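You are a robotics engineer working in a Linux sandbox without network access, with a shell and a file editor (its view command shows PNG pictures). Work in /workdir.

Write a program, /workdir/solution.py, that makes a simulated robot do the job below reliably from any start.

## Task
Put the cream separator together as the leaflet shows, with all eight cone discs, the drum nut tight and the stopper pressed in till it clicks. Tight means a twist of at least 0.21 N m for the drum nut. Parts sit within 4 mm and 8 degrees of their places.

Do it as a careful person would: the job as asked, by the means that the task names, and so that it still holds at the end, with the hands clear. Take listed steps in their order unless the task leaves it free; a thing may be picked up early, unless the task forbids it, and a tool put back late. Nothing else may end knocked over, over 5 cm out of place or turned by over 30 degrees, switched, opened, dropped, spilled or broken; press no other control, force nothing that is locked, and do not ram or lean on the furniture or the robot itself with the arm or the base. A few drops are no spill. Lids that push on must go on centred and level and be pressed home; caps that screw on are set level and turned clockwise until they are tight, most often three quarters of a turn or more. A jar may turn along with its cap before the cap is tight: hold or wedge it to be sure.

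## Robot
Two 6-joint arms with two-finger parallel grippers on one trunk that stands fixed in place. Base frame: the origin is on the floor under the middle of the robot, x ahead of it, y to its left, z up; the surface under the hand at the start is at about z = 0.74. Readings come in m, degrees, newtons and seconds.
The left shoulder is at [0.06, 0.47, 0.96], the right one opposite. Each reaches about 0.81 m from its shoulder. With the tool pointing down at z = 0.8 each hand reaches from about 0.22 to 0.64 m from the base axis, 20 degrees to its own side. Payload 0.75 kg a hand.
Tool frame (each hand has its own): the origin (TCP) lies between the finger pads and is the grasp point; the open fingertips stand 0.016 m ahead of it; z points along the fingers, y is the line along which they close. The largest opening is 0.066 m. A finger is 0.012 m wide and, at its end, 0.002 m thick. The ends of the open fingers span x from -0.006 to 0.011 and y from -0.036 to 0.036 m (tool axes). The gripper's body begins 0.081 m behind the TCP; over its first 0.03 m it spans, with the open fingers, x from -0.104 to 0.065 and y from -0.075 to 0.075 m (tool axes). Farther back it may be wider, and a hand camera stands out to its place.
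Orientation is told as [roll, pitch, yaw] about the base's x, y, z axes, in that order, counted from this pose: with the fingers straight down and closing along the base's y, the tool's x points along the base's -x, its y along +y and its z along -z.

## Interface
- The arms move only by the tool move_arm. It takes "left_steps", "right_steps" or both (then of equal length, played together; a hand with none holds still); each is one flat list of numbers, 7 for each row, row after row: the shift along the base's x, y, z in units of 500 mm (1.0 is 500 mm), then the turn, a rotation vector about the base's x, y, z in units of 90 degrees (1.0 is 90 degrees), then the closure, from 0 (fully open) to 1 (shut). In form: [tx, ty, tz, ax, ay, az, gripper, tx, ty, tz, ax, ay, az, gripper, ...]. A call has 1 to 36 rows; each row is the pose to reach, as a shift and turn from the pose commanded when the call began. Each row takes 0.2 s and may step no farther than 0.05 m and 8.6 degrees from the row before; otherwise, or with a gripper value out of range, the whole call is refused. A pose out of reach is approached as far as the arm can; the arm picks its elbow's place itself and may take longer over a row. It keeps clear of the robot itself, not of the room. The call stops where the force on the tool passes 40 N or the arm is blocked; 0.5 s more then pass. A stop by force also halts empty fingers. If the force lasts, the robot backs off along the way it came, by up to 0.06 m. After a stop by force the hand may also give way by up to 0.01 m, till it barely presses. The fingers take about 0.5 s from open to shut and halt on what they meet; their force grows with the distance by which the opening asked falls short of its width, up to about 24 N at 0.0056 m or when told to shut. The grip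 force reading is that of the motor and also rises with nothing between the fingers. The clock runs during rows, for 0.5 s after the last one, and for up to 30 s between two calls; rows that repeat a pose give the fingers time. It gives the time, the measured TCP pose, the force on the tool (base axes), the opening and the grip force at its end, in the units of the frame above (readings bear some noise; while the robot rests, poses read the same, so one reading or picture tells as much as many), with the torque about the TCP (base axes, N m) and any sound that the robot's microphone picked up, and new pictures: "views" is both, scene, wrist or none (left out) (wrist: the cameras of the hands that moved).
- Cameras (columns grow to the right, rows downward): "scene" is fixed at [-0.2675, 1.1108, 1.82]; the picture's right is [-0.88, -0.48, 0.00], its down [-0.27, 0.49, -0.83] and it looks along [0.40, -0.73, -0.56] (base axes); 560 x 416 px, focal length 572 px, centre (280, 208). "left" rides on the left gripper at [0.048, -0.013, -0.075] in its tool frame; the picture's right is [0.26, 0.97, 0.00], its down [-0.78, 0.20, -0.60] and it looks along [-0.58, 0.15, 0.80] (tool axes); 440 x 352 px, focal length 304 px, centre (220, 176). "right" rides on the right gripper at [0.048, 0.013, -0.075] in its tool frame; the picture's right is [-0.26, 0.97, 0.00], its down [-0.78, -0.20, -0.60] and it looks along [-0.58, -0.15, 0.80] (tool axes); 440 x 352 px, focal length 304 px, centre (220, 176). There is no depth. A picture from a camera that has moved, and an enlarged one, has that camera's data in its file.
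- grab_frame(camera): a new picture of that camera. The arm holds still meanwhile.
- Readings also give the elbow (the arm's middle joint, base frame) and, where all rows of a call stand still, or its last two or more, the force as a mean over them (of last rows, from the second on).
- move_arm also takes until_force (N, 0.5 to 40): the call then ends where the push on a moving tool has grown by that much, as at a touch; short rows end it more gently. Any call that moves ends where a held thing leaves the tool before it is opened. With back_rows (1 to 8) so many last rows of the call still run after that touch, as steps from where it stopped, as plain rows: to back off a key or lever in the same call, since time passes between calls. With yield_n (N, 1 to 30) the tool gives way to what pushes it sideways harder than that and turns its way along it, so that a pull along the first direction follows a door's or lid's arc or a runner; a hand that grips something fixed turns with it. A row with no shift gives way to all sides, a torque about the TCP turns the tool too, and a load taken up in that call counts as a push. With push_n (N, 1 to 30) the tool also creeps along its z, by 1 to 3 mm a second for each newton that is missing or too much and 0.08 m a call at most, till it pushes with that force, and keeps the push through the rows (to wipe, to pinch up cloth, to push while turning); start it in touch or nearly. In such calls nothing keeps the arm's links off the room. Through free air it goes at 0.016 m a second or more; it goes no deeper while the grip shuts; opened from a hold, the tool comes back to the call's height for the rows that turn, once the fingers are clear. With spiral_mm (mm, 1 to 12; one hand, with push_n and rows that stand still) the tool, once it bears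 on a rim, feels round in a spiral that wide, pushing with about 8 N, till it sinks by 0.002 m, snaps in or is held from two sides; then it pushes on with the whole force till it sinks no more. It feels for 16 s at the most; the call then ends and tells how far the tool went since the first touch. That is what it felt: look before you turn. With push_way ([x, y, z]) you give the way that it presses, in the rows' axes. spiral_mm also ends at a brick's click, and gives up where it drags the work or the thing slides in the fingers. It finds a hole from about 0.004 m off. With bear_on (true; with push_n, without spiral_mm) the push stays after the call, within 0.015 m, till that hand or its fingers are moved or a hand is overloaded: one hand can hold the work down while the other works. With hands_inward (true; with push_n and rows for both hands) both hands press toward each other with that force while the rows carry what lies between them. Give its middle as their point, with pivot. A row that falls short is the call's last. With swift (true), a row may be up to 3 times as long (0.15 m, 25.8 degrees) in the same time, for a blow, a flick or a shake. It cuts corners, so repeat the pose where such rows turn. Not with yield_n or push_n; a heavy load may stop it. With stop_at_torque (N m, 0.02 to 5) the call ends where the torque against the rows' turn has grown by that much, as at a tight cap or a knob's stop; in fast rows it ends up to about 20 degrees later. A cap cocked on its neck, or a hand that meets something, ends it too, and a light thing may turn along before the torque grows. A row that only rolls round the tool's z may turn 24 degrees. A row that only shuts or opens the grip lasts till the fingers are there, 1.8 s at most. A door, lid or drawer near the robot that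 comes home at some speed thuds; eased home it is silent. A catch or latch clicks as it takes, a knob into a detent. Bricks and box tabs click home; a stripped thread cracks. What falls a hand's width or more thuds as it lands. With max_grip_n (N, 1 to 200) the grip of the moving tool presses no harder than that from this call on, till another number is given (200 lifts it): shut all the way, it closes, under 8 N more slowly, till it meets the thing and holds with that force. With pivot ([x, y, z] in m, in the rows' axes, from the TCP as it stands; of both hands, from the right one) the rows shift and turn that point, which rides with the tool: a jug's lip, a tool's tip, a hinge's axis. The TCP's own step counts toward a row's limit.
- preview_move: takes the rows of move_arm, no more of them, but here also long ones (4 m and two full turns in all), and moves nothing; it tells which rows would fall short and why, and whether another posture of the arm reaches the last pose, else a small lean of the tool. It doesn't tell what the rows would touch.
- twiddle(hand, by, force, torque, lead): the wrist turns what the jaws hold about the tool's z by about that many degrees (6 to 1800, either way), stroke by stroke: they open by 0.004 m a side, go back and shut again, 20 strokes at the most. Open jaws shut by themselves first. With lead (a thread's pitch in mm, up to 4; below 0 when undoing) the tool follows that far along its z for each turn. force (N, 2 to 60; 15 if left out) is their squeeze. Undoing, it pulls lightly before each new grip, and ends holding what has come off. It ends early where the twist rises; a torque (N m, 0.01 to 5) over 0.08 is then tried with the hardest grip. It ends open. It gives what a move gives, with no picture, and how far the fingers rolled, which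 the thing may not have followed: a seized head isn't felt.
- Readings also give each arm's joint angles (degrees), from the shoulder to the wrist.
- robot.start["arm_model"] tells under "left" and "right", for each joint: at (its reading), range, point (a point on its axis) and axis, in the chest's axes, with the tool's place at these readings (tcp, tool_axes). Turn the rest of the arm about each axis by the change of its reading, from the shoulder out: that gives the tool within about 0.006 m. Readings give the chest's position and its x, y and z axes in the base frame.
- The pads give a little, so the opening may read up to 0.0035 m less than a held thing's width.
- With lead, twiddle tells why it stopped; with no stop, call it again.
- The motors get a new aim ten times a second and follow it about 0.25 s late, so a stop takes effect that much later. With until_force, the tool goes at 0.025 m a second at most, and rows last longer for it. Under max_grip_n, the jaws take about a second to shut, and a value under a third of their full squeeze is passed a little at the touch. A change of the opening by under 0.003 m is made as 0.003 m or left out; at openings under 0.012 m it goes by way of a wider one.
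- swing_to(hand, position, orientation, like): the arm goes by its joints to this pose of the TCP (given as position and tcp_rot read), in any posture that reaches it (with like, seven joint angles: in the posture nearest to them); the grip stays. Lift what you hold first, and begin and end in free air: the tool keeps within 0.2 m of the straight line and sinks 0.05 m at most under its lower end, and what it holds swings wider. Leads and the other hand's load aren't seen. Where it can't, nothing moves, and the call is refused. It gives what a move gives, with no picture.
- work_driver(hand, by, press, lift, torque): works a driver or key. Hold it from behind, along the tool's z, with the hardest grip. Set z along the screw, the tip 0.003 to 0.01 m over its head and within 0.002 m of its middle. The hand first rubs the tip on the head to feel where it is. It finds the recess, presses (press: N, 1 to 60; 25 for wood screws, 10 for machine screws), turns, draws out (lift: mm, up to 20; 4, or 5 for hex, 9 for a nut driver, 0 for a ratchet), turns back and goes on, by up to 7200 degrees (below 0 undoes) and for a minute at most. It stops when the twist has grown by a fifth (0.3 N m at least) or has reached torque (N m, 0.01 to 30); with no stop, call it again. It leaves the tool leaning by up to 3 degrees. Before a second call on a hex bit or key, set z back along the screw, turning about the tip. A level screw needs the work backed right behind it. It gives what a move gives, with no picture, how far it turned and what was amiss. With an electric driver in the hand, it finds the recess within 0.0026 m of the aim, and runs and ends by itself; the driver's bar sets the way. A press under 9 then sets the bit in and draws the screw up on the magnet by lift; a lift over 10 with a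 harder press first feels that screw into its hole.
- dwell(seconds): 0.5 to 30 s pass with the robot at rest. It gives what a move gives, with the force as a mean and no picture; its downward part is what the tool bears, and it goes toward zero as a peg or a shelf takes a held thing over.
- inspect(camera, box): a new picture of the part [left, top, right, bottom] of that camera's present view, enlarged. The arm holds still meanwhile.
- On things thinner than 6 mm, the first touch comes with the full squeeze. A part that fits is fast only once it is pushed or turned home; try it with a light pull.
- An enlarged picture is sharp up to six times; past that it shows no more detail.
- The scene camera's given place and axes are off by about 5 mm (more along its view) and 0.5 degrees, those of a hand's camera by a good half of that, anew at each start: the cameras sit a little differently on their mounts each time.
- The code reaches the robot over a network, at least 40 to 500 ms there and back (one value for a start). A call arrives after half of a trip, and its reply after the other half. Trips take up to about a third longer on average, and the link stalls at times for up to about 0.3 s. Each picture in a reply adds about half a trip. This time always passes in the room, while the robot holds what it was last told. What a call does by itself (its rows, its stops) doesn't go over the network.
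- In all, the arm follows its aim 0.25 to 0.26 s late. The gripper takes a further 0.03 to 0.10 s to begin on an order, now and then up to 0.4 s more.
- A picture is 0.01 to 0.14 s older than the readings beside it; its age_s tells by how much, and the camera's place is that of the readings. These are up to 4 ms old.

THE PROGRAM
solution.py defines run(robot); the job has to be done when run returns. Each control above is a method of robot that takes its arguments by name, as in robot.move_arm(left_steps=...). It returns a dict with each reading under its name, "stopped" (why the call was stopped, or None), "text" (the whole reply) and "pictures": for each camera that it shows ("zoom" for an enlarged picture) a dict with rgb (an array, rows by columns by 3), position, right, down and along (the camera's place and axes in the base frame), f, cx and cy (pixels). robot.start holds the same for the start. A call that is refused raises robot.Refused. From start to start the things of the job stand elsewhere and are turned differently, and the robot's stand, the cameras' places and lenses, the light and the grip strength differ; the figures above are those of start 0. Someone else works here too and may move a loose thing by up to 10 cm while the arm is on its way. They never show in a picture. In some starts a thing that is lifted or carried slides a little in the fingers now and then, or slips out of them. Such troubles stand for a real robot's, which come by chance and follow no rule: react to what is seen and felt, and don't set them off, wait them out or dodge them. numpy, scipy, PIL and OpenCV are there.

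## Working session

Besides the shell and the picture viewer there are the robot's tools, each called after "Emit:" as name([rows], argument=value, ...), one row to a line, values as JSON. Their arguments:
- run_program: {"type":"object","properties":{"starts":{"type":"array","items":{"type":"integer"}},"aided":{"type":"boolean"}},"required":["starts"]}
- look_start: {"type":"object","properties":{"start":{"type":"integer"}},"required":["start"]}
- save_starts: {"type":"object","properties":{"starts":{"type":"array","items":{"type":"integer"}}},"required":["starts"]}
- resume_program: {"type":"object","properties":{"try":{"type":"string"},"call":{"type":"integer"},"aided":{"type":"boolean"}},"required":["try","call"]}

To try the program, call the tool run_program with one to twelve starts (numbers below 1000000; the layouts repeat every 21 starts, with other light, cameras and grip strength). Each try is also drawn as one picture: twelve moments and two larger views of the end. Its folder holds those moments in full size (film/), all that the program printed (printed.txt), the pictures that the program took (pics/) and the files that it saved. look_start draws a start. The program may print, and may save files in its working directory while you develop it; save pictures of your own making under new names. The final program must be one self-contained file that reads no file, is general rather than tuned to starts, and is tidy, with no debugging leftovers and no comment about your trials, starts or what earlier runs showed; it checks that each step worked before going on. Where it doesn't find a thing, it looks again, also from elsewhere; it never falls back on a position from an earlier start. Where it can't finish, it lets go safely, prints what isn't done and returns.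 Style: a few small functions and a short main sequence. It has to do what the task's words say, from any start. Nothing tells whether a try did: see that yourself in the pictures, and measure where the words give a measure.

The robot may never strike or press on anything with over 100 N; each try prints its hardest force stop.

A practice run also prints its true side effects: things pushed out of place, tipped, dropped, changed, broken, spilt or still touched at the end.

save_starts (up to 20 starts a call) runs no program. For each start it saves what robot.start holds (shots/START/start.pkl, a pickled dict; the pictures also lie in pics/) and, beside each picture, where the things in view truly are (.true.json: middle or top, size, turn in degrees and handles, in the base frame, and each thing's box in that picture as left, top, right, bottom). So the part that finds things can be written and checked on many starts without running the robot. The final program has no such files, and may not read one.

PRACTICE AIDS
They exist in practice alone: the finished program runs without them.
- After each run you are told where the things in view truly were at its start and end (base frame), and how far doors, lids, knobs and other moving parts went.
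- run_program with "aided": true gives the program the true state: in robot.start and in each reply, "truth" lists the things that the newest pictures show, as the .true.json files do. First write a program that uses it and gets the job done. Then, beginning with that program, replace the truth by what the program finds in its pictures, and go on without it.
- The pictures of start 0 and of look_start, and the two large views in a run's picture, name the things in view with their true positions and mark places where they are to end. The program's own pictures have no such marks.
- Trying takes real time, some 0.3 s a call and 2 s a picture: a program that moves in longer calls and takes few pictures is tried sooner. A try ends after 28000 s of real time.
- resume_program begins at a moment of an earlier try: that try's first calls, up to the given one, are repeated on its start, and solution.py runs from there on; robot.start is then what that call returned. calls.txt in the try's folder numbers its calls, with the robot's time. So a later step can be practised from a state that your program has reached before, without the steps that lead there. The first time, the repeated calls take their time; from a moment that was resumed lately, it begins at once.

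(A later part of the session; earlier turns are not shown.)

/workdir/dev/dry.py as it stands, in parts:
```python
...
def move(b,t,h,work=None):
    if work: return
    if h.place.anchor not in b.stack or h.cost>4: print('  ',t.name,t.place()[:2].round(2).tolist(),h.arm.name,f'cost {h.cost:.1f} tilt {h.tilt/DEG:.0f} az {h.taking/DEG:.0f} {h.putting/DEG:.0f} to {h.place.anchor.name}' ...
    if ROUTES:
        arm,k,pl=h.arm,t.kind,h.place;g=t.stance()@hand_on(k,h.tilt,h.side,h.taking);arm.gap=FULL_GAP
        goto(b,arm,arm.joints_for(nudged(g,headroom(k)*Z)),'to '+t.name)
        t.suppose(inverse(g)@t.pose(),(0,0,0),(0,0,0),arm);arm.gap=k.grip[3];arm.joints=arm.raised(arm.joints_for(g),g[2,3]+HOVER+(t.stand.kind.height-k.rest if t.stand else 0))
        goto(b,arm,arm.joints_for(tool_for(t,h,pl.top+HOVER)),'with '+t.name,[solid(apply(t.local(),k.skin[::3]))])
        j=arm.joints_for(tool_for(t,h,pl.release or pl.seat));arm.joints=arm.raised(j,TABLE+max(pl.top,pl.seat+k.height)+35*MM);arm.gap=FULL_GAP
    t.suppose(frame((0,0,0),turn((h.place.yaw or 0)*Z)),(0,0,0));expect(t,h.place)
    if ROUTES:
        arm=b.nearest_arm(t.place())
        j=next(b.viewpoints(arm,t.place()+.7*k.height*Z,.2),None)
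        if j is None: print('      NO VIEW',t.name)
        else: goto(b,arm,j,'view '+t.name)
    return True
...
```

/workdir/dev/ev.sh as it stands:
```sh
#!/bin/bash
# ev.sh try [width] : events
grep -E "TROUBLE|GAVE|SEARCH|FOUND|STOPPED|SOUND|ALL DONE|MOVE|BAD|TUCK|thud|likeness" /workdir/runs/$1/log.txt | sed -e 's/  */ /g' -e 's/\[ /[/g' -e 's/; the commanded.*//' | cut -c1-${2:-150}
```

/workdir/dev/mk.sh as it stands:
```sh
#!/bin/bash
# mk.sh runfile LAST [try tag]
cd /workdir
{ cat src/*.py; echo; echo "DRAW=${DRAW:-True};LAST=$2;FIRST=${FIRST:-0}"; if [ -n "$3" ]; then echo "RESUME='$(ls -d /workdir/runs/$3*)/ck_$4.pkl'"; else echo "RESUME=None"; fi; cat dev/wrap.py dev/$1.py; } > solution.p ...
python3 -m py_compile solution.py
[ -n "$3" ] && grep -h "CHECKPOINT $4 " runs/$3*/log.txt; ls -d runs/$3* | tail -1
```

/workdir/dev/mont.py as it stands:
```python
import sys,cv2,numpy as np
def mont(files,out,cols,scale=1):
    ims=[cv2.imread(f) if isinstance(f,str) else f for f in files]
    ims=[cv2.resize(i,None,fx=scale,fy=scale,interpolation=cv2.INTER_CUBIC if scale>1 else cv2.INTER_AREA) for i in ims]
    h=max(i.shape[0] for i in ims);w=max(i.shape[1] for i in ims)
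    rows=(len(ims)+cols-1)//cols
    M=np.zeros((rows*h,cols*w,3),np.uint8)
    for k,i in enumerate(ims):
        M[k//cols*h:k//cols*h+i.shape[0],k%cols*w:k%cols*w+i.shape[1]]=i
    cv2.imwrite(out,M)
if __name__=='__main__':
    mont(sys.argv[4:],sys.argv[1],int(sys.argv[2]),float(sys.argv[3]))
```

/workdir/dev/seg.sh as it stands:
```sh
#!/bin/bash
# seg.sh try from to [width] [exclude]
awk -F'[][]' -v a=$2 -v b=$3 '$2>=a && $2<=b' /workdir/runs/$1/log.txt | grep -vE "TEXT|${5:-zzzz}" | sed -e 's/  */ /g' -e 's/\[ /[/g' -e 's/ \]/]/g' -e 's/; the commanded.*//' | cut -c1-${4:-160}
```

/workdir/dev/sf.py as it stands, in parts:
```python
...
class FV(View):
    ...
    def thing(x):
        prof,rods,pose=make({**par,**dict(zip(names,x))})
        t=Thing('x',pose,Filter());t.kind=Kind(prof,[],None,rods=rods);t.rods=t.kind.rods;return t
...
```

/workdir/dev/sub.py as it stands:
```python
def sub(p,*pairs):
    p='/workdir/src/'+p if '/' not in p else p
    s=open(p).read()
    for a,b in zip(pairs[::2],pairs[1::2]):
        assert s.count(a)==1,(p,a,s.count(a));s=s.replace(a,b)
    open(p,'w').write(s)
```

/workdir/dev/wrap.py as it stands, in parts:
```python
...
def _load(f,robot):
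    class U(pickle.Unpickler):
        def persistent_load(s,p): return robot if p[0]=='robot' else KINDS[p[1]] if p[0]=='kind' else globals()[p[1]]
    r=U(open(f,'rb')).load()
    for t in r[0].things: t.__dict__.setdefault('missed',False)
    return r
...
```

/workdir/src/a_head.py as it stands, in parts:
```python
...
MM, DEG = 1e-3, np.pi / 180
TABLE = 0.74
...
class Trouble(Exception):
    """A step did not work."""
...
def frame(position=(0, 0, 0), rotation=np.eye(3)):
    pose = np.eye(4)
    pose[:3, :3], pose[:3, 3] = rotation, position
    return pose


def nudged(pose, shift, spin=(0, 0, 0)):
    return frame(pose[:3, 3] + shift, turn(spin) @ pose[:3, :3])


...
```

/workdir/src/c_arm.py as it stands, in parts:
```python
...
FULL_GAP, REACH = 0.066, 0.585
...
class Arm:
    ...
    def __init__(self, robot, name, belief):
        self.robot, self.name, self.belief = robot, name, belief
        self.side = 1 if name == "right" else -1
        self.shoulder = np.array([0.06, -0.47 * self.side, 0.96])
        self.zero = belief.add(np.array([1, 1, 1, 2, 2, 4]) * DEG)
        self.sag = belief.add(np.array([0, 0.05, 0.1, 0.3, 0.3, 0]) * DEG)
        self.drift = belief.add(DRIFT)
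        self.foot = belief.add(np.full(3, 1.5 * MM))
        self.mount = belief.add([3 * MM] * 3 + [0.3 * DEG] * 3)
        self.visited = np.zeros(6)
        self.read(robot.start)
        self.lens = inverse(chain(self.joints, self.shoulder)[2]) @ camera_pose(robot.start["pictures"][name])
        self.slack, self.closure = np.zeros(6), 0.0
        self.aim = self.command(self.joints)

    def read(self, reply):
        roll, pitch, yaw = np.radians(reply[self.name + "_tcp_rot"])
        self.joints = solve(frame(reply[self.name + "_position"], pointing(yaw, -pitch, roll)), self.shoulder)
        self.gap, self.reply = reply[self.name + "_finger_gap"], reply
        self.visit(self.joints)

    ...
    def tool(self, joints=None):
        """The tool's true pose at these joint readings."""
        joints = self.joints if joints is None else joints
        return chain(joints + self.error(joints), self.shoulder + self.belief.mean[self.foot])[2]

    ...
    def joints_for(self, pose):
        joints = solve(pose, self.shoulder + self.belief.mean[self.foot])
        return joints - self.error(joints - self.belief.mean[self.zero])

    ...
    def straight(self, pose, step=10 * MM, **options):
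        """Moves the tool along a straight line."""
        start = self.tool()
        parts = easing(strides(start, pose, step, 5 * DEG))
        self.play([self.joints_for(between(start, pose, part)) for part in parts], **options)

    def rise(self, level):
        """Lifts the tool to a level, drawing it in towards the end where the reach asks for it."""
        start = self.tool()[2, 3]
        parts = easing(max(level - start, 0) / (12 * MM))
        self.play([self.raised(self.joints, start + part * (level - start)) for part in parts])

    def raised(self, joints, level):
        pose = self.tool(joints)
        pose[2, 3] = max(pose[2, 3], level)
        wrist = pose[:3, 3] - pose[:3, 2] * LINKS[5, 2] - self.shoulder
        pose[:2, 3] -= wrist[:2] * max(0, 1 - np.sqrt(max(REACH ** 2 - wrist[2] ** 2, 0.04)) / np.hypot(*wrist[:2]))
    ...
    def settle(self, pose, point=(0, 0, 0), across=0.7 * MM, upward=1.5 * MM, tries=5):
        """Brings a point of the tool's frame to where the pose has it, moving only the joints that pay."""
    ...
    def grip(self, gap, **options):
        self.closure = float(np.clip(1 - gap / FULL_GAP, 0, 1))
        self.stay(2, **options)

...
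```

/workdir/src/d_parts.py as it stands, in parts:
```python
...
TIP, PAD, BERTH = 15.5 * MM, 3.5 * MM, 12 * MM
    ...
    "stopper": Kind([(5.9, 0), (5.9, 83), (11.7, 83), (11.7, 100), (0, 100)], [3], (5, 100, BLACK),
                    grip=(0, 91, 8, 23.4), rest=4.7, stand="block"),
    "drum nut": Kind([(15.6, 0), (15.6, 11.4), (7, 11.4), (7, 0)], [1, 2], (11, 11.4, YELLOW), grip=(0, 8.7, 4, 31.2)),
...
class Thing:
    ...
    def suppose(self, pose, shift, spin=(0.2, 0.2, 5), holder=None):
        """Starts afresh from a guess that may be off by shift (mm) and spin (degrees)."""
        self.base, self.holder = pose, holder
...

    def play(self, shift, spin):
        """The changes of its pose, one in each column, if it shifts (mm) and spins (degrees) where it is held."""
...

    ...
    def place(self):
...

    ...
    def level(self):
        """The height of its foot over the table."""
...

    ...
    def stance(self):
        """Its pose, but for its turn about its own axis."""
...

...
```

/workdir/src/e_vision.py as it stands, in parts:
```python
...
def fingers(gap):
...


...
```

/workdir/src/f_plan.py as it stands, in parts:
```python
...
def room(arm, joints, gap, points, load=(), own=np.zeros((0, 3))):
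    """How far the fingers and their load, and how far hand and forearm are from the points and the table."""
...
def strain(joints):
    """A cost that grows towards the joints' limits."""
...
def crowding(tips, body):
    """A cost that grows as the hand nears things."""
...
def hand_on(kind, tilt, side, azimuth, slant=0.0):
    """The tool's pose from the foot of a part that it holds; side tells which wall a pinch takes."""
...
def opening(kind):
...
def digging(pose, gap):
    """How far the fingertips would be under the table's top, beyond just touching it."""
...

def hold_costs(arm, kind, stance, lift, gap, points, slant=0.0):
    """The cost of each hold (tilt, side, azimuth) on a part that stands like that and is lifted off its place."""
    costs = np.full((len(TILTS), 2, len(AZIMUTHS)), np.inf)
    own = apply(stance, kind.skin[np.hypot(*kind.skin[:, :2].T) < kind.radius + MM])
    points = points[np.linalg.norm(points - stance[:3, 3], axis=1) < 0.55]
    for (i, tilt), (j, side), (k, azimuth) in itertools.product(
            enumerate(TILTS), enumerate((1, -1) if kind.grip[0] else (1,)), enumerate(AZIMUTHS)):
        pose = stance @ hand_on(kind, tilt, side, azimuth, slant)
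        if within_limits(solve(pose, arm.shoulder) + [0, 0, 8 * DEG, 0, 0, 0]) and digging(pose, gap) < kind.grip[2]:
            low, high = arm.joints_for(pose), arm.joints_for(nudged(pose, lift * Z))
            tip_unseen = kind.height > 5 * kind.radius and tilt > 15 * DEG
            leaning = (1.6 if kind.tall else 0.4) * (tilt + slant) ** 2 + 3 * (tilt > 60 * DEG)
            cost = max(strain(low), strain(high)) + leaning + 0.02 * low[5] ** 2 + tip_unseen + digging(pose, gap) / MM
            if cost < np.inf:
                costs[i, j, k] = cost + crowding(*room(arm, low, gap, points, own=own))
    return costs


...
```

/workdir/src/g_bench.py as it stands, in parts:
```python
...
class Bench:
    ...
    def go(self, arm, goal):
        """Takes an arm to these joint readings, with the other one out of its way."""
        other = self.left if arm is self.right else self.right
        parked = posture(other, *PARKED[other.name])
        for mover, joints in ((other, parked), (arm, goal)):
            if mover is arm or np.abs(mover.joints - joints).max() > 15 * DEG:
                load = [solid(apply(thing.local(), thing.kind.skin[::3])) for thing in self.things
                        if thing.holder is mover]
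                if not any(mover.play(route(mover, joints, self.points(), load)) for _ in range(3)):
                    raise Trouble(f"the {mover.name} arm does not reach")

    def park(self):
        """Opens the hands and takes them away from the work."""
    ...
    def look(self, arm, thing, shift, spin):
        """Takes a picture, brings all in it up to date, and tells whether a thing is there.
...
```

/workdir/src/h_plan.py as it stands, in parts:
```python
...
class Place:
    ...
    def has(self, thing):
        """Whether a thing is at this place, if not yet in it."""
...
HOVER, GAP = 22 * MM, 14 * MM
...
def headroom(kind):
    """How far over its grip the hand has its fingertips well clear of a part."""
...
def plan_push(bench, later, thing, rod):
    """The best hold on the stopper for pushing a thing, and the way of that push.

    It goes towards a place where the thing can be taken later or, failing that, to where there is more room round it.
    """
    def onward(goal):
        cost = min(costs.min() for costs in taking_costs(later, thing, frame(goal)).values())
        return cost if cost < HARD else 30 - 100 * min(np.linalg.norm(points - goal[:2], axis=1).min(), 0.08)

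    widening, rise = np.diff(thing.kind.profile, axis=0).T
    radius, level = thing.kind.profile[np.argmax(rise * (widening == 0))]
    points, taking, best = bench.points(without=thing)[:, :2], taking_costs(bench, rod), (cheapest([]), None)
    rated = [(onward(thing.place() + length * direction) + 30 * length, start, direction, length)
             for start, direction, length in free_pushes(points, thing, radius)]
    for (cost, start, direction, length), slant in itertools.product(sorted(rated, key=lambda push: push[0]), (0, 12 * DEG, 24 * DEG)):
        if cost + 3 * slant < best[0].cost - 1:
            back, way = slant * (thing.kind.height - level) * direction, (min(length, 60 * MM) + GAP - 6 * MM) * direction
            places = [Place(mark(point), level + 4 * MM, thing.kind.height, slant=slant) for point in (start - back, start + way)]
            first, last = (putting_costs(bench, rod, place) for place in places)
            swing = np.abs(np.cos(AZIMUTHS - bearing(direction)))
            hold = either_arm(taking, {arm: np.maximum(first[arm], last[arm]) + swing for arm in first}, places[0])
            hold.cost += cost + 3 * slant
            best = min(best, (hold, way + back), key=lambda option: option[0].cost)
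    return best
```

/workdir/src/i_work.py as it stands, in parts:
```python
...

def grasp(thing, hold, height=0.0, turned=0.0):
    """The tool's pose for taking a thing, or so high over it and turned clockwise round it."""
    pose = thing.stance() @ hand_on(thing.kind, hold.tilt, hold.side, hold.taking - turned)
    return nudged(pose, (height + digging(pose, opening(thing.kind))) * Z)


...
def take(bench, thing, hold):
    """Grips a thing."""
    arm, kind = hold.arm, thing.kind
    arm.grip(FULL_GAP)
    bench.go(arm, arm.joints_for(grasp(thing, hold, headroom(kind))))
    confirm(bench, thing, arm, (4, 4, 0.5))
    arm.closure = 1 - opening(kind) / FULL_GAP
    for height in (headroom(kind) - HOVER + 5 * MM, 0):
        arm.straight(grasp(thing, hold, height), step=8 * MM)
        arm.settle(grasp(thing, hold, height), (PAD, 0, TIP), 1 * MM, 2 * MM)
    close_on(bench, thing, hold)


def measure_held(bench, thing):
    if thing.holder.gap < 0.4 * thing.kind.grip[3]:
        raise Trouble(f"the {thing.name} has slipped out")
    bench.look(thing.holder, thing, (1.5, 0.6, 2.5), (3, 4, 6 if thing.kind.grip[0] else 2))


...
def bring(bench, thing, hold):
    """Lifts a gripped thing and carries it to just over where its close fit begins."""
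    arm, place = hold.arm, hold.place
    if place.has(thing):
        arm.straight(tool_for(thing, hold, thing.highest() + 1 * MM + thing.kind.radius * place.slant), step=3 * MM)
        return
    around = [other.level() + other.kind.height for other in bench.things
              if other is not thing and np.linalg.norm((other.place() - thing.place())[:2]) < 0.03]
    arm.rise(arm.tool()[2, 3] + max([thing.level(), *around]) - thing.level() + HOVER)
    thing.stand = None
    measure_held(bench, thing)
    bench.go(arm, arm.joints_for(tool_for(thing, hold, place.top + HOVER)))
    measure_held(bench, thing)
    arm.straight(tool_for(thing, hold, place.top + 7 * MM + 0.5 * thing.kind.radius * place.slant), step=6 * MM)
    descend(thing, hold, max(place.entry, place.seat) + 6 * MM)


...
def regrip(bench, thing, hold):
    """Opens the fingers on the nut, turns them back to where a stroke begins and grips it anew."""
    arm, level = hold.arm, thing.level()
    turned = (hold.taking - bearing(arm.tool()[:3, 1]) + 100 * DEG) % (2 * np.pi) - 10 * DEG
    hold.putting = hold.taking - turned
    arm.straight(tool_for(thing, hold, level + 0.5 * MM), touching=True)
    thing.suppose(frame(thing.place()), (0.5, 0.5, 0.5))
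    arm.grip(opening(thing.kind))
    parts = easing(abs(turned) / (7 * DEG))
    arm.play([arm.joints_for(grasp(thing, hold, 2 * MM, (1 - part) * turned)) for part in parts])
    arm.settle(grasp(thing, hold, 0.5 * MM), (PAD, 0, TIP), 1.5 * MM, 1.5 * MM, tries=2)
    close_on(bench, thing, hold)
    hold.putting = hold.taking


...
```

```bash
cd /workdir; cp -r src /tmp/src_bak5; cat > /tmp/ed1.py <<'E'
exec(open('/workdir/dev/sub.py').read())
sub('d_parts.py','grip=(0, 91, 8, 23.4)','grip=(0, 95, 8, 23.4)')
sub('f_plan.py','''def hold_costs(''','''def foot_unseen(kind, tilt):
    """Whether the hand's camera misses the foot of a slender part, and with it how that leans in the fingers."""
    return kind.height > 5 * kind.radius and tilt > 15 * DEG


def hold_costs(''',
'''            tip_unseen = kind.height > 5 * kind.radius and tilt > 15 * DEG
''','',
'''+ leaning + 0.02 * low[5] ** 2 + tip_unseen + digging(pose, gap) / MM''','''+ leaning + 0.02 * low[5] ** 2 + digging(pose, gap) / MM''',
'''leaning = (1.6 if kind.tall else 0.4) * (tilt + slant) ** 2 + 3 * (tilt > 60 * DEG)''','''leaning = (1.6 if kind.tall else 0.4) * (tilt + slant) ** 2 + 3 * (tilt > 60 * DEG) + 2 * foot_unseen(kind, tilt)''')
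sub('c_arm.py','''        self.slack, self.closure = np.zeros(6), 0.0
''','''        self.slack, self.closure, self.retreat = np.zeros(6), 0.0, Z
''',
'''        """Lifts the tool to a level, drawing it in towards the end where the reach asks for it."""''',
'''        """Lifts the tool along its line of retreat to a level, drawing it in where the reach asks for it."""''',
'''        self.play([self.raised(self.joints, start + part * (level - start)) for part in parts])

    def raised(self, joints, level):
        pose = self.tool(joints)
        pose[2, 3] = max(pose[2, 3], level)
''','''        self.play([self.raised(self.joints, start + part * (level - start), self.retreat) for part in parts])

    def raised(self, joints, level, way=Z):
        pose = self.tool(joints)
        pose[:3, 3] += max(level - pose[2, 3], 0) * way
''')
sub('g_bench.py','''                    raise Trouble(f"the {mover.name} arm does not reach")
''','''                    raise Trouble(f"the {mover.name} arm does not reach")
                mover.retreat = Z
''')
sub('i_work.py','''def grasp(thing, hold, height=0.0, turned=0.0):
    """The tool's pose for taking a thing, or so high over it and turned clockwise round it."""
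    pose = thing.stance() @ hand_on(thing.kind, hold.tilt, hold.side, hold.taking - turned)
    return nudged(pose, (height + digging(pose, opening(thing.kind))) * Z)
''','''def grasp(thing, hold, shift=0 * Z, turned=0.0):
    """The tool's pose for taking a thing, or shifted from there and turned clockwise round it."""
    pose = thing.stance() @ hand_on(thing.kind, hold.tilt, hold.side, hold.taking - turned)
    return nudged(pose, shift + digging(pose, opening(thing.kind)) * Z)


def way_out(bench, thing, hold):
    """The line along which the hand comes and goes: upright or, where that is much more crowded, along the fingers."""
    def cost(way):
        stops = [hold.arm.joints_for(nudged(pose, part * headroom(thing.kind) * way)) for part in (0.5, 1)]
        return sum(strain(joints) + crowding(*room(hold.arm, joints, opening(thing.kind), points)) for joints in stops)

    pose, points = grasp(thing, hold), bench.points(without=thing)
    along = pose[:3, 2] / min(pose[2, 2], -0.5) * [1, 1, 0] + Z
    return along if not thing.stand and not hold.place.has(thing) and cost(along) + 4 < cost(Z) else Z
''',
'''    arm, kind = hold.arm, thing.kind
    arm.grip(FULL_GAP)
    bench.go(arm, arm.joints_for(grasp(thing, hold, headroom(kind))))
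''','''    arm, kind, way = hold.arm, thing.kind, way_out(bench, thing, hold)
    arm.grip(FULL_GAP)
    bench.go(arm, arm.joints_for(grasp(thing, hold, headroom(kind) * way)))
    arm.retreat = way
''',
'''        arm.straight(grasp(thing, hold, height), step=8 * MM)
        arm.settle(grasp(thing, hold, height), (PAD, 0, TIP), 1 * MM, 2 * MM)
''','''        arm.straight(grasp(thing, hold, height * way), step=8 * MM)
        arm.settle(grasp(thing, hold, height * way), (PAD, 0, TIP), 1 * MM, 2 * MM)
''',
'''grasp(thing, hold, 2 * MM, (1 - part)''','''grasp(thing, hold, 2 * MM * Z, (1 - part)''',
'''grasp(thing, hold, 0.5 * MM)''','''grasp(thing, hold, 0.5 * MM * Z)''',
'''def measure_held(bench, thing):
    if thing.holder.gap < 0.4 * thing.kind.grip[3]:
        raise Trouble(f"the {thing.name} has slipped out")
    bench.look(thing.holder, thing, (1.5, 0.6, 2.5), (3, 4, 6 if thing.kind.grip[0] else 2))
''','''def measure_held(bench, thing, hold):
    if hold.arm.gap < 0.4 * thing.kind.grip[3]:
        raise Trouble(f"the {thing.name} has slipped out")
    if not foot_unseen(thing.kind, hold.tilt):
        bench.look(hold.arm, thing, (1.5, 0.6, 2.5), (3, 4, 6 if thing.kind.grip[0] else 2))
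''',
'''    arm.rise(arm.tool()[2, 3] + max([thing.level(), *around]) - thing.level() + HOVER)
''','''    if thing.stand and thing.stand.name == "block":
        thing.stand.suppose(frame([*thing.place()[:2], TABLE]), (0.5, 0.5, 0.5))
    arm.rise(arm.tool()[2, 3] + max([thing.level(), *around]) - thing.level() + HOVER)
''')
s=open('/workdir/src/i_work.py').read().replace('    measure_held(bench, thing)\n','    measure_held(bench, thing, hold)\n');open('/workdir/src/i_work.py','w').write(s)
sub('h_plan.py','level + 4 * MM, thing.kind.height, slant','level + 6 * MM, thing.kind.height, slant')
E
python3 /tmp/ed1.py; cat dev/sub.py; sed -i 's/nudged(g,headroom(k)\*Z)/nudged(g,headroom(k)*way_out(b,t,h))/' dev/dry.py; (NOROUTE=1 timeout 560 python3 dev/dry.py 042_start3 > /tmp/d3.txt 2>&1 &  NOROUTE=1 timeout 560 python3 dev/dry.py 029_start36 042_start10 > /tmp/d15.txt 2>&1; wait); cat /tmp/d3.txt /tmp/d15.txt
```

```text
def sub(p,*pairs):
    p='/workdir/src/'+p if '/' not in p else p
    s=open(p).read()
    for a,b in zip(pairs[::2],pairs[1::2]):
        assert s.count(a)==1,(p,a,s.count(a));s=s.replace(a,b)
    open(p,'w').write(s)
== 042_start3 housing [0.523, -0.148, 0.74]
   push drum nut [0.64, -0.05] [38.  0.] cost 34.1 tilt 20 az 36 0 24s
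   push drum nut [0.67, -0.05] [-34.  59.] cost 25.7 tilt 50 az 72 36 9s
   push drum nut [0.64, 0.01] [-47.  34.] cost 13.0 tilt 55 az 72 36 13s
   --
   disc carrier [0.52, 0.26] left cost 4.4 tilt 20 az 276 300 to mark [0.34, -0.11]
   necked disc [0.63, 0.17] left cost 4.8 tilt 20 az 312 288 to mark [0.34, -0.11]
   drum hood [0.52, 0.15] left cost 3.8 tilt 20 az 336 288 to mark [0.34, -0.11]
   drum nut [0.6, 0.04] left cost 5.3 tilt 38 az 300 348 to mark [0.34, -0.11]
   float [0.53, 0.02] left cost 4.7 tilt 20 az 312 288 to mark [0.34, -0.11]
   --
   165s
== 029_start36 housing [0.524, -0.303, 0.74]
   push drum nut [0.68, -0.31] [-7. 68.] cost 6.9 tilt -20 az 240 180 2s
   drum nut [0.68, -0.25] right cost 8.7 tilt 20 az 0 24 to mark [0.48, -0.15]
   push float [0.73, -0.24] [-20.  35.] cost 25.8 tilt 10 az 0 24 10s
   push float [0.71, -0.21] [-61.  44.] cost 9.6 tilt 10 az 0 36 5s
   push float [0.66, -0.17] [-36.  62.] cost 6.0 tilt 10 az 0 24 9s
   --
   disc carrier [0.55, 0.04] right cost 6.8 tilt 38 az 36 288 to drum base [0.52, -0.3]
   necked disc [0.53, 0.14] left cost 5.8 tilt 10 az 336 312 to mark [0.5, 0.05]
   --
   float [0.63, -0.11] right cost 4.0 tilt -30 az 180 240 to float chamber [0.52, -0.3]
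   123s
== 042_start10 housing [0.472, -0.047, 0.74]
   NO PUSH drum nut
   --
   drum nut [0.58, -0.02] left cost 64.1 tilt 55 az 300 0 to drum base [0.47, -0.05]
   --
   55s
```

```bash
cd /workdir; sed -i "s/    for t in r\[0\].things: t.__dict__.setdefault('missed',False)/    for t in r[0].things: t.__dict__.setdefault('missed',False)\n    for a in r[0].arms: a.__dict__.setdefault('retreat',Z)/" dev/wrap.py; DRAW=True dev/mk.sh r1 1
```

```text
runs/042_start6
```

Emit:
run_program(starts=[3,12,17,36], aided=true)

```text
start 3: the program ran to its end; ended at 701 s after 290 calls; force stops 0; side effects: none; picture: runs/043_start3/film.png
truly, at the start (base frame, m): drum base middle [0.323, -0.112, 0.787], turned -78.0 degrees; sealing ring middle [0.333, -0.234, 0.754], turned -93.0 degrees; disc carrier middle [0.525, 0.259, 0.769], turned -107.0 degrees; cone disc middle [0.292, 0.261, 0.771], turned -85.0 degrees; cone disc middle [0.299, 0.175, 0.771], turned -85.0 degrees; cone disc middle [0.306, 0.09, 0.771], turned -85.0 degrees; cone disc middle [0.314, 0.004, 0.771], turned -85.0 degrees; cone disc middle [0.377, 0.268, 0.771], turned -85.0 degrees; cone disc middle [0.385, 0.183, 0.771], turned -85.0 degrees; cone disc middle [0.392, 0.097, 0.771], turned -85.0 degrees; cone disc middle [0.399, 0.011, 0.771], turned -85.0 degrees; necked top disc middle [0.637, 0.168, 0.759], turned -81.0 degrees; drum hood middle [0.523, 0.151, 0.777], turned 21.0 degrees; skim milk spout middle [0.322, -0.395, 0.779], turned -91.0 degrees; cream spout middle [0.497, -0.309, 0.756], turned 55.0 degrees; float chamber middle [0.47, -0.586, 0.76], turned 156.0 degrees
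truly, at the end (base frame, m): drum base middle [0.523, -0.15, 0.897], turned 5.0 degrees; sealing ring middle [0.333, -0.234, 0.754], turned -93.0 degrees; disc carrier middle [0.525, 0.259, 0.769], turned -107.0 degrees; cone disc middle [0.292, 0.261, 0.771], turned -85.0 degrees; cone disc middle [0.299, 0.175, 0.771], turned -85.0 degrees; cone disc middle [0.306, 0.09, 0.771], turned -85.0 degrees; cone disc middle [0.314, 0.004, 0.771], turned -85.0 degrees; cone disc middle [0.377, 0.268, 0.771], turned -85.0 degrees; cone disc middle [0.385, 0.183, 0.771], turned -85.0 degrees; cone disc middle [0.392, 0.097, 0.771], turned -85.0 degrees; cone disc middle [0.399, 0.011, 0.771], turned -85.0 degrees; necked top disc middle [0.637, 0.168, 0.759], turned -81.0 degrees; drum hood middle [0.523, 0.151, 0.777], turned 21.0 degrees; skim milk spout middle [0.322, -0.395, 0.779], turned -91.0 degrees; cream spout middle [0.497, -0.309, 0.756], turned 55.0 degrees; float chamber middle [0.47, -0.586, 0.76], turned 156.0 degrees

start 12: the program ran to its end; ended at 648 s after 351 calls; force stops 0; side effects: none; picture: runs/043_start12/film.png
truly, at the start (base frame, m): drum base middle [0.307, -0.152, 0.787], turned -101.0 degrees; sealing ring middle [0.372, -0.262, 0.754], turned -94.0 degrees; disc carrier middle [0.611, 0.086, 0.769], turned 126.0 degrees; cone disc middle [0.318, 0.236, 0.771], turned -88.0 degrees; cone disc middle [0.32, 0.15, 0.771], turned -88.0 degrees; cone disc middle [0.323, 0.064, 0.771], turned -88.0 degrees; cone disc middle [0.326, -0.022, 0.771], turned -88.0 degrees; cone disc middle [0.404, 0.238, 0.771], turned -88.0 degrees; cone disc middle [0.406, 0.152, 0.771], turned -88.0 degrees; cone disc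 middle [0.409, 0.066, 0.771], turned -88.0 degrees; cone disc middle [0.412, -0.02, 0.771], turned -88.0 degrees; necked top disc middle [0.55, -0.043, 0.759], turned -141.0 degrees; drum hood middle [0.524, 0.258, 0.777], turned -7.0 degrees; skim milk spout middle [0.338, -0.447, 0.779], turned -87.0 degrees; cream spout middle [0.494, -0.407, 0.756], turned -74.0 degrees; float chamber middle [0.38, -0.634, 0.76], turned 147.0 degrees
truly, at the end (base frame, m): drum base middle [0.523, -0.2, 0.897], turned -89.0 degrees; sealing ring middle [0.372, -0.262, 0.754], turned -94.0 degrees; disc carrier middle [0.611, 0.086, 0.769], turned 126.0 degrees; cone disc middle [0.318, 0.236, 0.771], turned -88.0 degrees; cone disc middle [0.32, 0.15, 0.771], turned -88.0 degrees; cone disc middle [0.323, 0.064, 0.771], turned -88.0 degrees; cone disc middle [0.326, -0.022, 0.771], turned -88.0 degrees; cone disc middle [0.404, 0.238, 0.771], turned -88.0 degrees; cone disc middle [0.406, 0.152, 0.771], turned -88.0 degrees; cone disc middle [0.409, 0.066, 0.771], turned -88.0 degrees; cone disc middle [0.412, -0.02, 0.771], turned -88.0 degrees; necked top disc middle [0.55, -0.043, 0.759], turned -141.0 degrees; drum hood middle [0.524, 0.258, 0.777], turned -7.0 degrees; skim milk spout middle [0.338, -0.447, 0.779], turned -87.0 degrees; cream spout middle [0.494, -0.407, 0.756], turned -74.0 degrees; float chamber middle [0.38, -0.634, 0.76], turned 147.0 degrees

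start 17: the program ran to its end; ended at 404 s after 213 calls; force stops 0; side effects: none; picture: runs/043_start17/film.png
truly, at the start (base frame, m): drum base middle [0.393, -0.16, 0.787], turned -34.0 degrees; sealing ring middle [0.37, -0.283, 0.754], turned -83.0 degrees; disc carrier middle [0.625, 0.035, 0.769], turned -107.0 degrees; cone disc middle [0.304, 0.263, 0.771], turned -87.0 degrees; cone disc middle [0.308, 0.177, 0.771], turned -87.0 degrees; cone disc middle [0.312, 0.091, 0.771], turned -87.0 degrees; cone disc middle [0.39, 0.267, 0.771], turned -87.0 degrees; cone disc middle [0.394, 0.181, 0.771], turned -87.0 degrees; cone disc middle [0.398, 0.095, 0.771], turned -87.0 degrees; cone disc middle [0.401, 0.009, 0.771], turned -87.0 degrees; necked top disc middle [0.688, -0.141, 0.759], turned -91.0 degrees; drum hood middle [0.538, 0.197, 0.777], turned -85.0 degrees; skim milk spout middle [0.328, -0.436, 0.779], turned -79.0 degrees; cream spout middle [0.513, -0.416, 0.756], turned -59.0 degrees; float chamber middle [0.402, -0.627, 0.76], turned 28.0 degrees; milk float middle [0.629, 0.181, 0.749], turned -121.0 degrees
truly, at the end (base frame, m): drum base middle [0.523, -0.2, 0.897], turned 1.0 degrees; sealing ring middle [0.37, -0.283, 0.754], turned -83.0 degrees; disc carrier middle [0.625, 0.035, 0.769], turned -107.0 degrees; cone disc middle [0.304, 0.263, 0.771], turned -87.0 degrees; cone disc middle [0.308, 0.177, 0.771], turned -87.0 degrees; cone disc middle [0.312, 0.091, 0.771], turned -87.0 degrees; cone disc middle [0.316, 0.005, 0.771], turned -87.0 degrees; cone disc middle [0.39, 0.267, 0.771], turned -87.0 degrees; cone disc middle [0.394, 0.181, 0.771], turned -87.0 degrees; cone disc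 middle [0.398, 0.095, 0.771], turned -87.0 degrees; cone disc middle [0.401, 0.009, 0.771], turned -87.0 degrees; necked top disc middle [0.625, -0.049, 0.759], turned -87.0 degrees; drum hood middle [0.538, 0.197, 0.777], turned -85.0 degrees; skim milk spout middle [0.328, -0.436, 0.779], turned -79.0 degrees; cream spout middle [0.513, -0.416, 0.756], turned -59.0 degrees; float chamber middle [0.402, -0.627, 0.76], turned 28.0 degrees

start 36: the program ran to its end; ended at 514 s after 299 calls; force stops 0; side effects: none; picture: runs/043_start36/film.png
truly, at the start (base frame, m): drum base middle [0.299, -0.221, 0.787], turned -101.0 degrees; sealing ring middle [0.358, -0.331, 0.754], turned -64.0 degrees; disc carrier middle [0.556, 0.038, 0.769], turned -97.0 degrees; cone disc middle [0.329, 0.171, 0.771], turned -94.0 degrees; cone disc middle [0.324, 0.085, 0.771], turned -94.0 degrees; cone disc middle [0.318, -0.001, 0.771], turned -94.0 degrees; cone disc middle [0.313, -0.086, 0.771], turned -94.0 degrees; cone disc middle [0.415, 0.166, 0.771], turned -94.0 degrees; cone disc middle [0.409, 0.08, 0.771], turned -94.0 degrees; cone disc middle [0.404, -0.006, 0.771], turned -94.0 degrees; cone disc middle [0.399, -0.092, 0.771], turned -94.0 degrees; necked top disc middle [0.538, 0.141, 0.759], turned -71.0 degrees; drum hood middle [0.523, -0.058, 0.777], turned 45.0 degrees; skim milk spout middle [0.316, -0.513, 0.779], turned -95.0 degrees; cream spout middle [0.458, -0.507, 0.756], turned -85.0 degrees; float chamber middle [0.498, -0.792, 0.76], turned 89.0 degrees
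truly, at the end (base frame, m): drum base middle [0.523, -0.3, 0.897], turned -89.0 degrees; sealing ring middle [0.358, -0.331, 0.754], turned -64.0 degrees; disc carrier middle [0.556, 0.038, 0.769], turned -97.0 degrees; cone disc middle [0.329, 0.171, 0.771], turned -94.0 degrees; cone disc middle [0.324, 0.085, 0.771], turned -94.0 degrees; cone disc middle [0.318, -0.001, 0.771], turned -94.0 degrees; cone disc middle [0.313, -0.086, 0.771], turned -94.0 degrees; cone disc middle [0.415, 0.166, 0.771], turned -94.0 degrees; cone disc middle [0.409, 0.08, 0.771], turned -94.0 degrees; cone disc middle [0.404, -0.006, 0.771], turned -94.0 degrees; cone disc middle [0.399, -0.092, 0.771], turned -94.0 degrees; necked top disc middle [0.538, 0.141, 0.759], turned -71.0 degrees; drum hood middle [0.523, -0.058, 0.777], turned 45.0 degrees; skim milk spout middle [0.316, -0.513, 0.779], turned -95.0 degrees; cream spout middle [0.458, -0.507, 0.756], turned -85.0 degrees; float chamber middle [0.498, -0.792, 0.76], turned 89.0 degrees
```

```bash
cd /workdir; for s in 3 12 17 36; do echo == $s; dev/ev.sh 043_start$s 150 | head -30; done
```

```text
== 3
[46] MOVE stopper [0.66, -0.3, 0.744] right cost 34.2 tilt 20 side 1 az 36 0 to mark [0.606, -0.046]
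[89] MOVED True stopper rel [136.3 -151.6 2. ] lean [-1.2 -0.6] yaw -1 aside 258.9 over -3.9
[91] MOVE stopper [0.659, -0.299, 0.742] right cost 108.5 tilt 65 side 1 az 72 12 to mark [0.685, -0.062]
[158] MOVED True stopper rel [131.5 -150.8 2.9] lean [-0.7 -1.7] yaw -3 aside 238.4 over -2.9
[160] MOVE stopper [0.655, -0.299, 0.743] right cost 36.1 tilt 50 side 1 az 72 12 to mark [0.61, -0.032]
[203] MOVED True stopper rel [132.7 -154.9 2.2] lean [0.6 0.8] yaw -3 aside 274.6 over -3.7
[205] MOVE stopper [0.656, -0.302, 0.742] right cost 32.7 tilt 55 side 1 az 72 24 to mark [0.687, -0.054]
[255] MOVED True stopper rel [132.2 -156.6 2.7] lean [0.7 1.4] yaw -3 aside 252.4 over -3.1
[257] MOVE drum base [0.324, -0.11, 0.74] right cost 0.7 tilt 10 side 1 az 0 84 to housing [0.523, -0.147]
[286] MOVED True drum base rel [0.3 -1.5 112.1] lean [0. -0.1] yaw 83 aside 1.3 over 1.9
[286] ALL DONE
== 12
[46] MOVE stopper [0.678, -0.379, 0.744] right cost 15.2 tilt 38 side 1 az 324 24 to mark [0.708, -0.176]
[120] MOVED True stopper rel [151.6 -172.3 2.3] lean [-0.5 -0.1] yaw 0 aside 205.6 over -3.7
[122] MOVE stopper [0.678, -0.379, 0.742] right cost 11.8 tilt 38 side 1 az 324 36 to mark [0.679, -0.127]
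[182] MOVED True stopper rel [150.8 -174.3 2. ] lean [-1.9 0.8] yaw 0 aside 253.7 over -3.8
[184] MOVE stopper [0.677, -0.381, 0.742] right cost 7.8 tilt 10 side 1 az 12 36 to mark [0.679, -0.072]
[316] look r free BAD sup 0.05/260 ch [0. 0. 0. 0. 0. 0.] stopper rel [150.6 -172.5 4.7] lean [0. 0.] | 
[318] MOVED True stopper rel [149.7 -173.1 1.7] lean [-2.1 -11.8] yaw 2 aside 307.1 over -3.1
[320] MOVE drum base [0.311, -0.156, 0.74] right cost 0.3 tilt 0 side 1 az 72 84 to housing [0.526, -0.206]
[347] MOVED True drum base rel [0.8 -0.8 111. ] lean [0.4 -0.2] yaw 13 aside 0.6 over 1.0
[347] ALL DONE
== 17
[46] MOVE stopper [0.719, -0.377, 0.745] right cost 13.9 tilt 45 side 1 az 336 36 to mark [0.706, -0.167]
[108] MOVED True stopper rel [192.3 -174.6 2.9] lean [0.1 -0.1] yaw 2 aside 209.7 over -20.5
[110] MOVE stopper [0.719, -0.377, 0.743] right cost 11.5 tilt 38 side 1 az 12 36 to mark [0.668, -0.124]
[168] MOVED True stopper rel [191.8 -174.8 2.3] lean [-0.2 -0.2] yaw 3 aside 257.5 over -21.1
[170] MOVE drum base [0.397, -0.161, 0.74] right cost 0.5 tilt 10 side 1 az 348 84 to housing [0.527, -0.202]
[209] MOVED True drum base rel [-1. 0.4 112.4] lean [-0. -0.] yaw 24 aside 1.0 over 2.1
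[209] ALL DONE
== 36
[46] MOVE stopper [0.668, -0.418, 0.744] right cost 7.0 tilt -20 side 1 az 240 180 to mark [0.688, -0.347]
[202] look r free BAD sup 0.15/196 ch [0. 0. 0. 0. 0. 0.] stopper rel [139.3 -109.1 4.7] lean [0. 0.] | hous:0.46/510/2
[204] look r free BAD sup 0.03/254 ch [0. 0. 0. 0. 0. 0.] stopper rel [139.3 -109.2 4.7] lean [0. 0.] | 
[206] look r free BAD sup 0.04/256 ch [0. 0. 0. 0. 0. 0.] stopper rel [139.2 -109.2 4.7] lean [0. 0.] | 
[206] SEARCH stopper [0.665, -0.419, 0.745]
[214] likeness [0.591, -0.417, 0.746] 86 0.28 False
[214] likeness [0.586, -0.413, 0.733] 81 0.3 True
[214] likeness [0.581, -0.406, 0.737] 86 0.28 True
[216] FOUND stopper [0.581, -0.409, 0.736]
[216] MOVED True stopper rel [55.3 -99.4 -3.5] lean [43.7 36. ] yaw 107 aside 123.2 over -3.7
[218] MOVE drum nut [0.675, -0.258, 0.74] right cost 8.9 tilt 20 side 1 az 0 36 to mark [0.48, -0.15]
[262] MOVED True drum nut rel [-43.7 160.6 0.3] lean [-2. -2.1] yaw 36 aside 1.8 over 1.1
[262] MOVE drum base [0.3, -0.229, 0.74] right cost 0.3 tilt 0 side 1 az 60 84 to housing [0.525, -0.309]
[295] MOVED True drum base rel [0.1 -1.4 113.4] lean [-0.3 0.2] yaw 16 aside 1.3 over 3.3
[295] ALL DONE
```

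```bash
cd /workdir; dev/seg.sh 043_start3 60 122 170 | grep -v "^\[[0-9]*\] settle.*calls 0" | head -64
```

```text
[60] settle [1.6 0.2 0.3] -> [0.4 -1. 0.3] rot [-0.4 0.4 -0.3] calls 3 F [-18.3, -4.5, 0.5]
[61] look r free sup 0.68/353 ch [-0.4 0.1 0.1 0. 0. 0.1] stopper rel [136.9 -151.4 3.9] lean [-0. -0.1] | 
[62] settle [1.3 -1.1 0.7] -> [-0.1 0.1 0.5] rot [-0.3 0.7 0.2] calls 1 F [-11.8, -2.3, 0.6]
[63] grip 0.0 -> 22.3 26.2 moved [-0.8 -0.1 -0.2]
[65] go right [48. 52. 54. -41. 51. 68.] err [0.8 -1.8 0.5] 2.1s
[66] straight to z 115.5 err [0.7 -0.2 -0.3] F [-3.0, -3.3, 3.5] gap 22.3 foot 20.2
[67] straight to z 106.7 err [0.6 0.4 1.1] F [2.1, 0.1, 2.4] gap 22.3 foot 13.3
[68] settle [0.9 0.4 7.3] -> [0.3 0.1 0.8] rot [-0. -0.3 0.1] calls 1 F [2.9, 2.4, 3.9]
[69] straight to z 100.7 err [-4.1 1.2 -3.5] F [-17.4, -16.7, 1.9] gap 22.3 foot 2.4
[70] straight to z 100.7 err [2.4 -1.5 -1.1] F [16.8, 17.9, -4.6] gap 22.3 foot 4.7
[71] straight to z 128.1 err [0.6 -2.4 1.1] F [1.8, 2.1, -5.9] gap 22.3 foot 34.2
[73] go right [13. 48. 47. 9. 68. -26.] err [-1.1 -3.1 -1.6] 2.2s
[74] straight to z 144.6 err [-0.7 -0.9 -3.7] F [-9.6, -1.7, 0.4] gap 22.3 foot 37.3
[75] settle [-2. -1.1 -0.7] -> [-0.2 -0.5 -0.4] rot [-0.1 0.4 0.2] calls 1 F [-10.6, -2.6, 0.5]
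[76] straight to z 129.1 err [5.2 1.7 8.4] F [14.9, 2.6, 7.6] gap 22.3 foot 34.1
[78] straight to z 144.9 err [2.8 -0.5 5.4] F [9.3, 1.4, -3.8] gap 22.3 foot 46.8
[81] settle [4.5 -0.4 8.4] -> [0.1 0.4 -0.7] rot [0.1 -0.4 0.5] calls 3 F [17.4, 3.7, -2.5]
[82] straight to z 129.2 err [-0.4 0.1 -2.6] F [-8.2, -1.5, 1.7] gap 22.3 foot 23.0
[85] grip 32.3 -> 32.2 0.1 moved [0.6 0.4 0.2]
[87] grip 66.0 -> 66.0 0.0 moved [1.2 0. 3.6]
[88] go right [11. 44. 52. 7. 77. -39.] err [-1.1 0.5 -3.] 0.4s
[89] look r free sup 0.82/260 ch [-0.4 -0.4 -2.7 0.6 -1.1 -0.1] stopper rel [136.3 -151.6 2.] lean [-1.2 -0.6] | 
[89] MOVED True stopper rel [136.3 -151.6 2.] lean [-1.2 -0.6] yaw -1 aside 258.9 over -3.9
[90] go right [30. 34. 65. 8. 62. -21.] err [2.6 -1.5 0.9] 0.8s
[91] look r free sup 0.71/181 ch [-9.1 0.9 -0.1 0. -0. 0.] drum nut rel [138.5 102.8 -0.1] lean [-0. -0.] | 
[91] MOVE stopper [0.659, -0.299, 0.742] right cost 108.5 tilt 65 side 1 az 72 12 to mark [0.685, -0.062]
[92] grip 66.0 -> 66.0 0.1 moved [-1.9 1.1 3.4]
[93] go right [-2. 51. 66. 76. 65. -113.] err [-0.2 0.6 1.8] 1.7s
[94] look r free sup 0.52/162 ch [2.6 5.7 -0.3 -1.6 -0.4 -0.8] stopper rel [138.8 -146. 1.7] lean [-1.5 1.] | hous:0.47/107/3
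[95] straight to z 121.0 err [0.7 -2.4 -0.] F [-14.2, -0.4, 3.7] gap 39.1 
[96] settle [0.8 -2.3 0.] -> [0.3 0.2 -0.4] rot [0.2 -0.1 0.1] calls 1 F [-13.6, -0.8, 2.8]
[97] straight to z 103.0 err [0.2 1. 2.1] F [-14.3, 0.0, 4.6] gap 39.1 
[98] settle [0.3 1. 2.2] -> [0.2 0.1 0.2] rot [-0.3 -0.1 -0.] calls 1 F [-14.1, -0.7, 4.0]
[99] look r free sup 0.32/200 ch [-3.5 -7. 2.1 -0.2 0.4 -0.7] stopper rel [135.4 -153. 3.8] lean [-1.1 1.2] | hous:0.44/103/4 hood:0.46/165/2
[103] settle [4.1 6.9 -1.5] -> [-0.5 -0.4 -0.6] rot [0.7 0.2 1.1] calls 4 F [-9.9, 0.5, 2.9]
[104] grip 0.0 -> 21.9 25.9 moved [0.2 -0.1 -0.]
[107] go right [39. 61. 48. -72. 27. 83.] err [-1.1 1.9 1.2] 3.9s
[108] straight to z 119.0 err [0.3 -0.1 -0.5] F [-9.0, -5.5, 5.7] gap 21.9 foot 17.9
[109] straight to z 112.6 err [0.6 -1.1 -1.] F [-10.2, -9.2, 6.4] gap 21.9 foot 11.0
[113] settle [0.5 -0.9 5.] -> [0.6 -0.4 -0.5] rot [-0.2 -0.1 0.3] calls 4 F [-5.1, -4.4, 3.9]
[114] straight to z 106.6 err [2.3 -1.7 -0.3] F [14.8, 12.1, -9.4] gap 21.9 foot 5.7
[115] straight to z 106.6 err [-3. 4.1 1.9] F [-2.6, -0.7, -5.6] gap 21.9 foot 7.9
[116] straight to z 134.0 err [0.1 -0.2 -1.5] F [12.4, 12.9, -9.7] gap 21.9 foot 32.0
[119] go right [-2. 50. 65. 74. 66. -109.] err [0.7 -0.9 -1.2] 3.4s
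[120] straight to z 141.6 err [1.8 -1.7 -0.9] F [-0.1, -0.6, 3.1] gap 21.9 foot 40.1
```

```bash
cd /workdir; dev/seg.sh 043_start36 58 110 170 | grep -v "^\[[0-9]*\] settle.*calls 0" | head -50; ls runs/043_start36/look_00[5-9]*
```

```text
[62] settle [-1.3 0.3 -1.8] -> [-2.4 -0.2 -3.7] rot [-0.2 -0.1 -1.3] calls 5 F [9.1, -1.5, -3.5]
[63] look r free sup 0.91/233 ch [0.2 -0.1 -0. -0. 0.1 0.1] stopper rel [141. -110.2 3.6] lean [0.3 0.] | 
[68] settle [-2.1 -0.1 -3.5] -> [-0.4 0.1 -0.2] rot [0. -1.2 -2.] calls 5 F [21.5, -0.9, -2.2]
[69] grip 0.0 -> 22.2 32.8 moved [-1.3 0.6 -0.]
[71] look r held sup 0.87/147 ch [-0.2 2.2 -0. -1.2 -0.1 -0.2] stopper rel [140.4 -110. 54.7] lean [-0.1 0.6] | hous:0.49/380/2
[73] go right [12. 50. 49. -2. 61. -161.] err [-1.4 0.1 3.4] 6.1s
[74] look r held sup 0.84/148 ch [-0.6 1.5 0.1 -0.9 -0.3 -0.2] stopper rel [159.4 -37.6 35.8] lean [0.6 0.3] | 
[75] straight to z 119.2 err [-0.1 0.6 -1.5] F [2.4, 0.8, 2.5] gap 22.2 foot 16.9
[76] straight to z 112.8 err [-0.6 1.7 -1.5] F [0.5, 1.2, 2.8] gap 22.2 foot 10.5
[81] settle [-0.3 1.6 4.5] -> [1.5 -0.4 3.4] rot [-0.1 0.1 0.1] calls 5 F [-18.6, -3.0, 0.1]
[82] straight to z 106.8 err [-0.3 -3.1 0.8] F [-18.2, -6.8, 0.3] gap 22.2 foot 6.8
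[83] straight to z 106.8 err [-1.6 4.8 0.8] F [-13.0, -4.2, 1.0] gap 22.2 foot 6.8
[84] straight to z 134.2 err [-0.8 1.1 -4.3] F [0.5, 0.5, -6.0] gap 22.2 foot 29.0
[86] look r held sup 0.89/148 ch [0.1 0.5 -0. -0.3 0.1 -0.1] stopper rel [154. 27.1 51.7] lean [0.3 -0.4] | 
[88] go right [-2. 51. 43. 23. 78. 121.] err [-1. -2. -3.6] 5.7s
[89] look r held sup 0.84/148 ch [0. 0.9 -0.3 -0.5 -0. -0.1] stopper rel [137.1 -110. 52.9] lean [0.3 -0.5] | hous:0.45/464/3
[90] straight to z 141.6 err [1.4 -3. 0.9] F [5.4, 0.1, 1.3] gap 22.2 foot 42.0
[91] look r held sup 0.87/148 ch [-0.1 -0.1 -0.1 0.1 -0.1 0.] stopper rel [140.5 -111.9 40.8] lean [-0.1 0.1] | hous:0.47/352/2
[95] settle [1.2 -2.8 0.8] -> [0.2 0.5 -0.5] rot [-0.1 -0. 0.1] calls 4 F [-2.2, -0.5, 1.1]
[96] straight to z 128.0 err [1.5 1. 5.8] F [-6.5, 0.5, 3.9] gap 22.2 foot 33.3
[98] settle [2.2 1.2 0.] -> [0.3 -1.2 -0.3] rot [0.2 -0.1 -0.1] calls 2 F [-6.5, 0.0, 3.7]
[99] straight to z 121.5 err [3.6 -0.9 11.] F [7.1, -0.3, 14.1] gap 22.2 foot 32.1
[101] look r held sup 0.87/141 ch [-0.5 -4.9 -0.8 2.9 -0.4 0.8] stopper rel [140.8 -107.9 33.1] lean [1.6 -1.3] | hous:0.49/292/1
[102] straight to z 140.2 err [-1.1 -1.1 -5.1] F [21.5, -0.6, -3.0] gap 22.2 foot 35.1
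[103] look r held sup 0.84/145 ch [1.1 -1.6 0.1 1.1 0.6 -0.] stopper rel [137.1 -110.1 35.3] lean [0.9 -0.5] | 
[106] settle [-2.3 -0.9 -2.] -> [0.2 0.4 0.2] rot [-0. 0.1 1.2] calls 3 F [22.0, -1.1, -1.7]
[107] straight to z 125.1 err [0.3 1.3 7.9] F [17.6, -1.3, 1.3] gap 22.2 foot 33.4
[109] settle [1.1 2. 0.] -> [0.7 1.6 0.1] rot [-0.1 -0.5 -0.3] calls 2 F [18.6, -0.3, 1.4]
[110] straight to z 121.2 err [1.9 3.2 11.1] F [-1.0, -0.1, 14.4] gap 22.4 foot 32.8
runs/043_start36/look_0050.jpg
runs/043_start36/look_0063.jpg
runs/043_start36/look_0071.jpg
runs/043_start36/look_0074.jpg
runs/043_start36/look_0086.jpg
runs/043_start36/look_0089.jpg
runs/043_start36/look_0091.jpg
```

```bash
cd /workdir; grep -h "drum nut rel" runs/043_start3/log.txt | cut -c1-140; python3 dev/mont.py /tmp/m.png 3 0.62 runs/043_start36/look_00{63,71,74,86,91}.jpg runs/043_start36/look_0101.jpg
```

```text
[91]   look r free  sup 0.71/181 ch [-9.1  0.9 -0.1  0.  -0.   0. ] drum nut rel [138.5 102.8  -0.1] lean [-0. -0.] | 
[160]   look r free  sup 0.75/176 ch [ 0.9 -1.  -0.1 -0.   0.   0.1] drum nut rel [116.7 116.1  -0.4] lean [-0.  -0.1] | 
[205]   look r free  sup 0.76/162 ch [ 0.8 -2.1  0.1  0.  -0.  -0. ] drum nut rel [139.4 111.3  -0.4] lean [-0.  -0.2] | 
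[257]   look r free  sup 0.68/141 ch [ -2.7 -13.4  -0.1   0.   -0.   -0.4] drum nut rel [ 87.3 132.4  -0.4] lean [-0.  -0.2] | 
```

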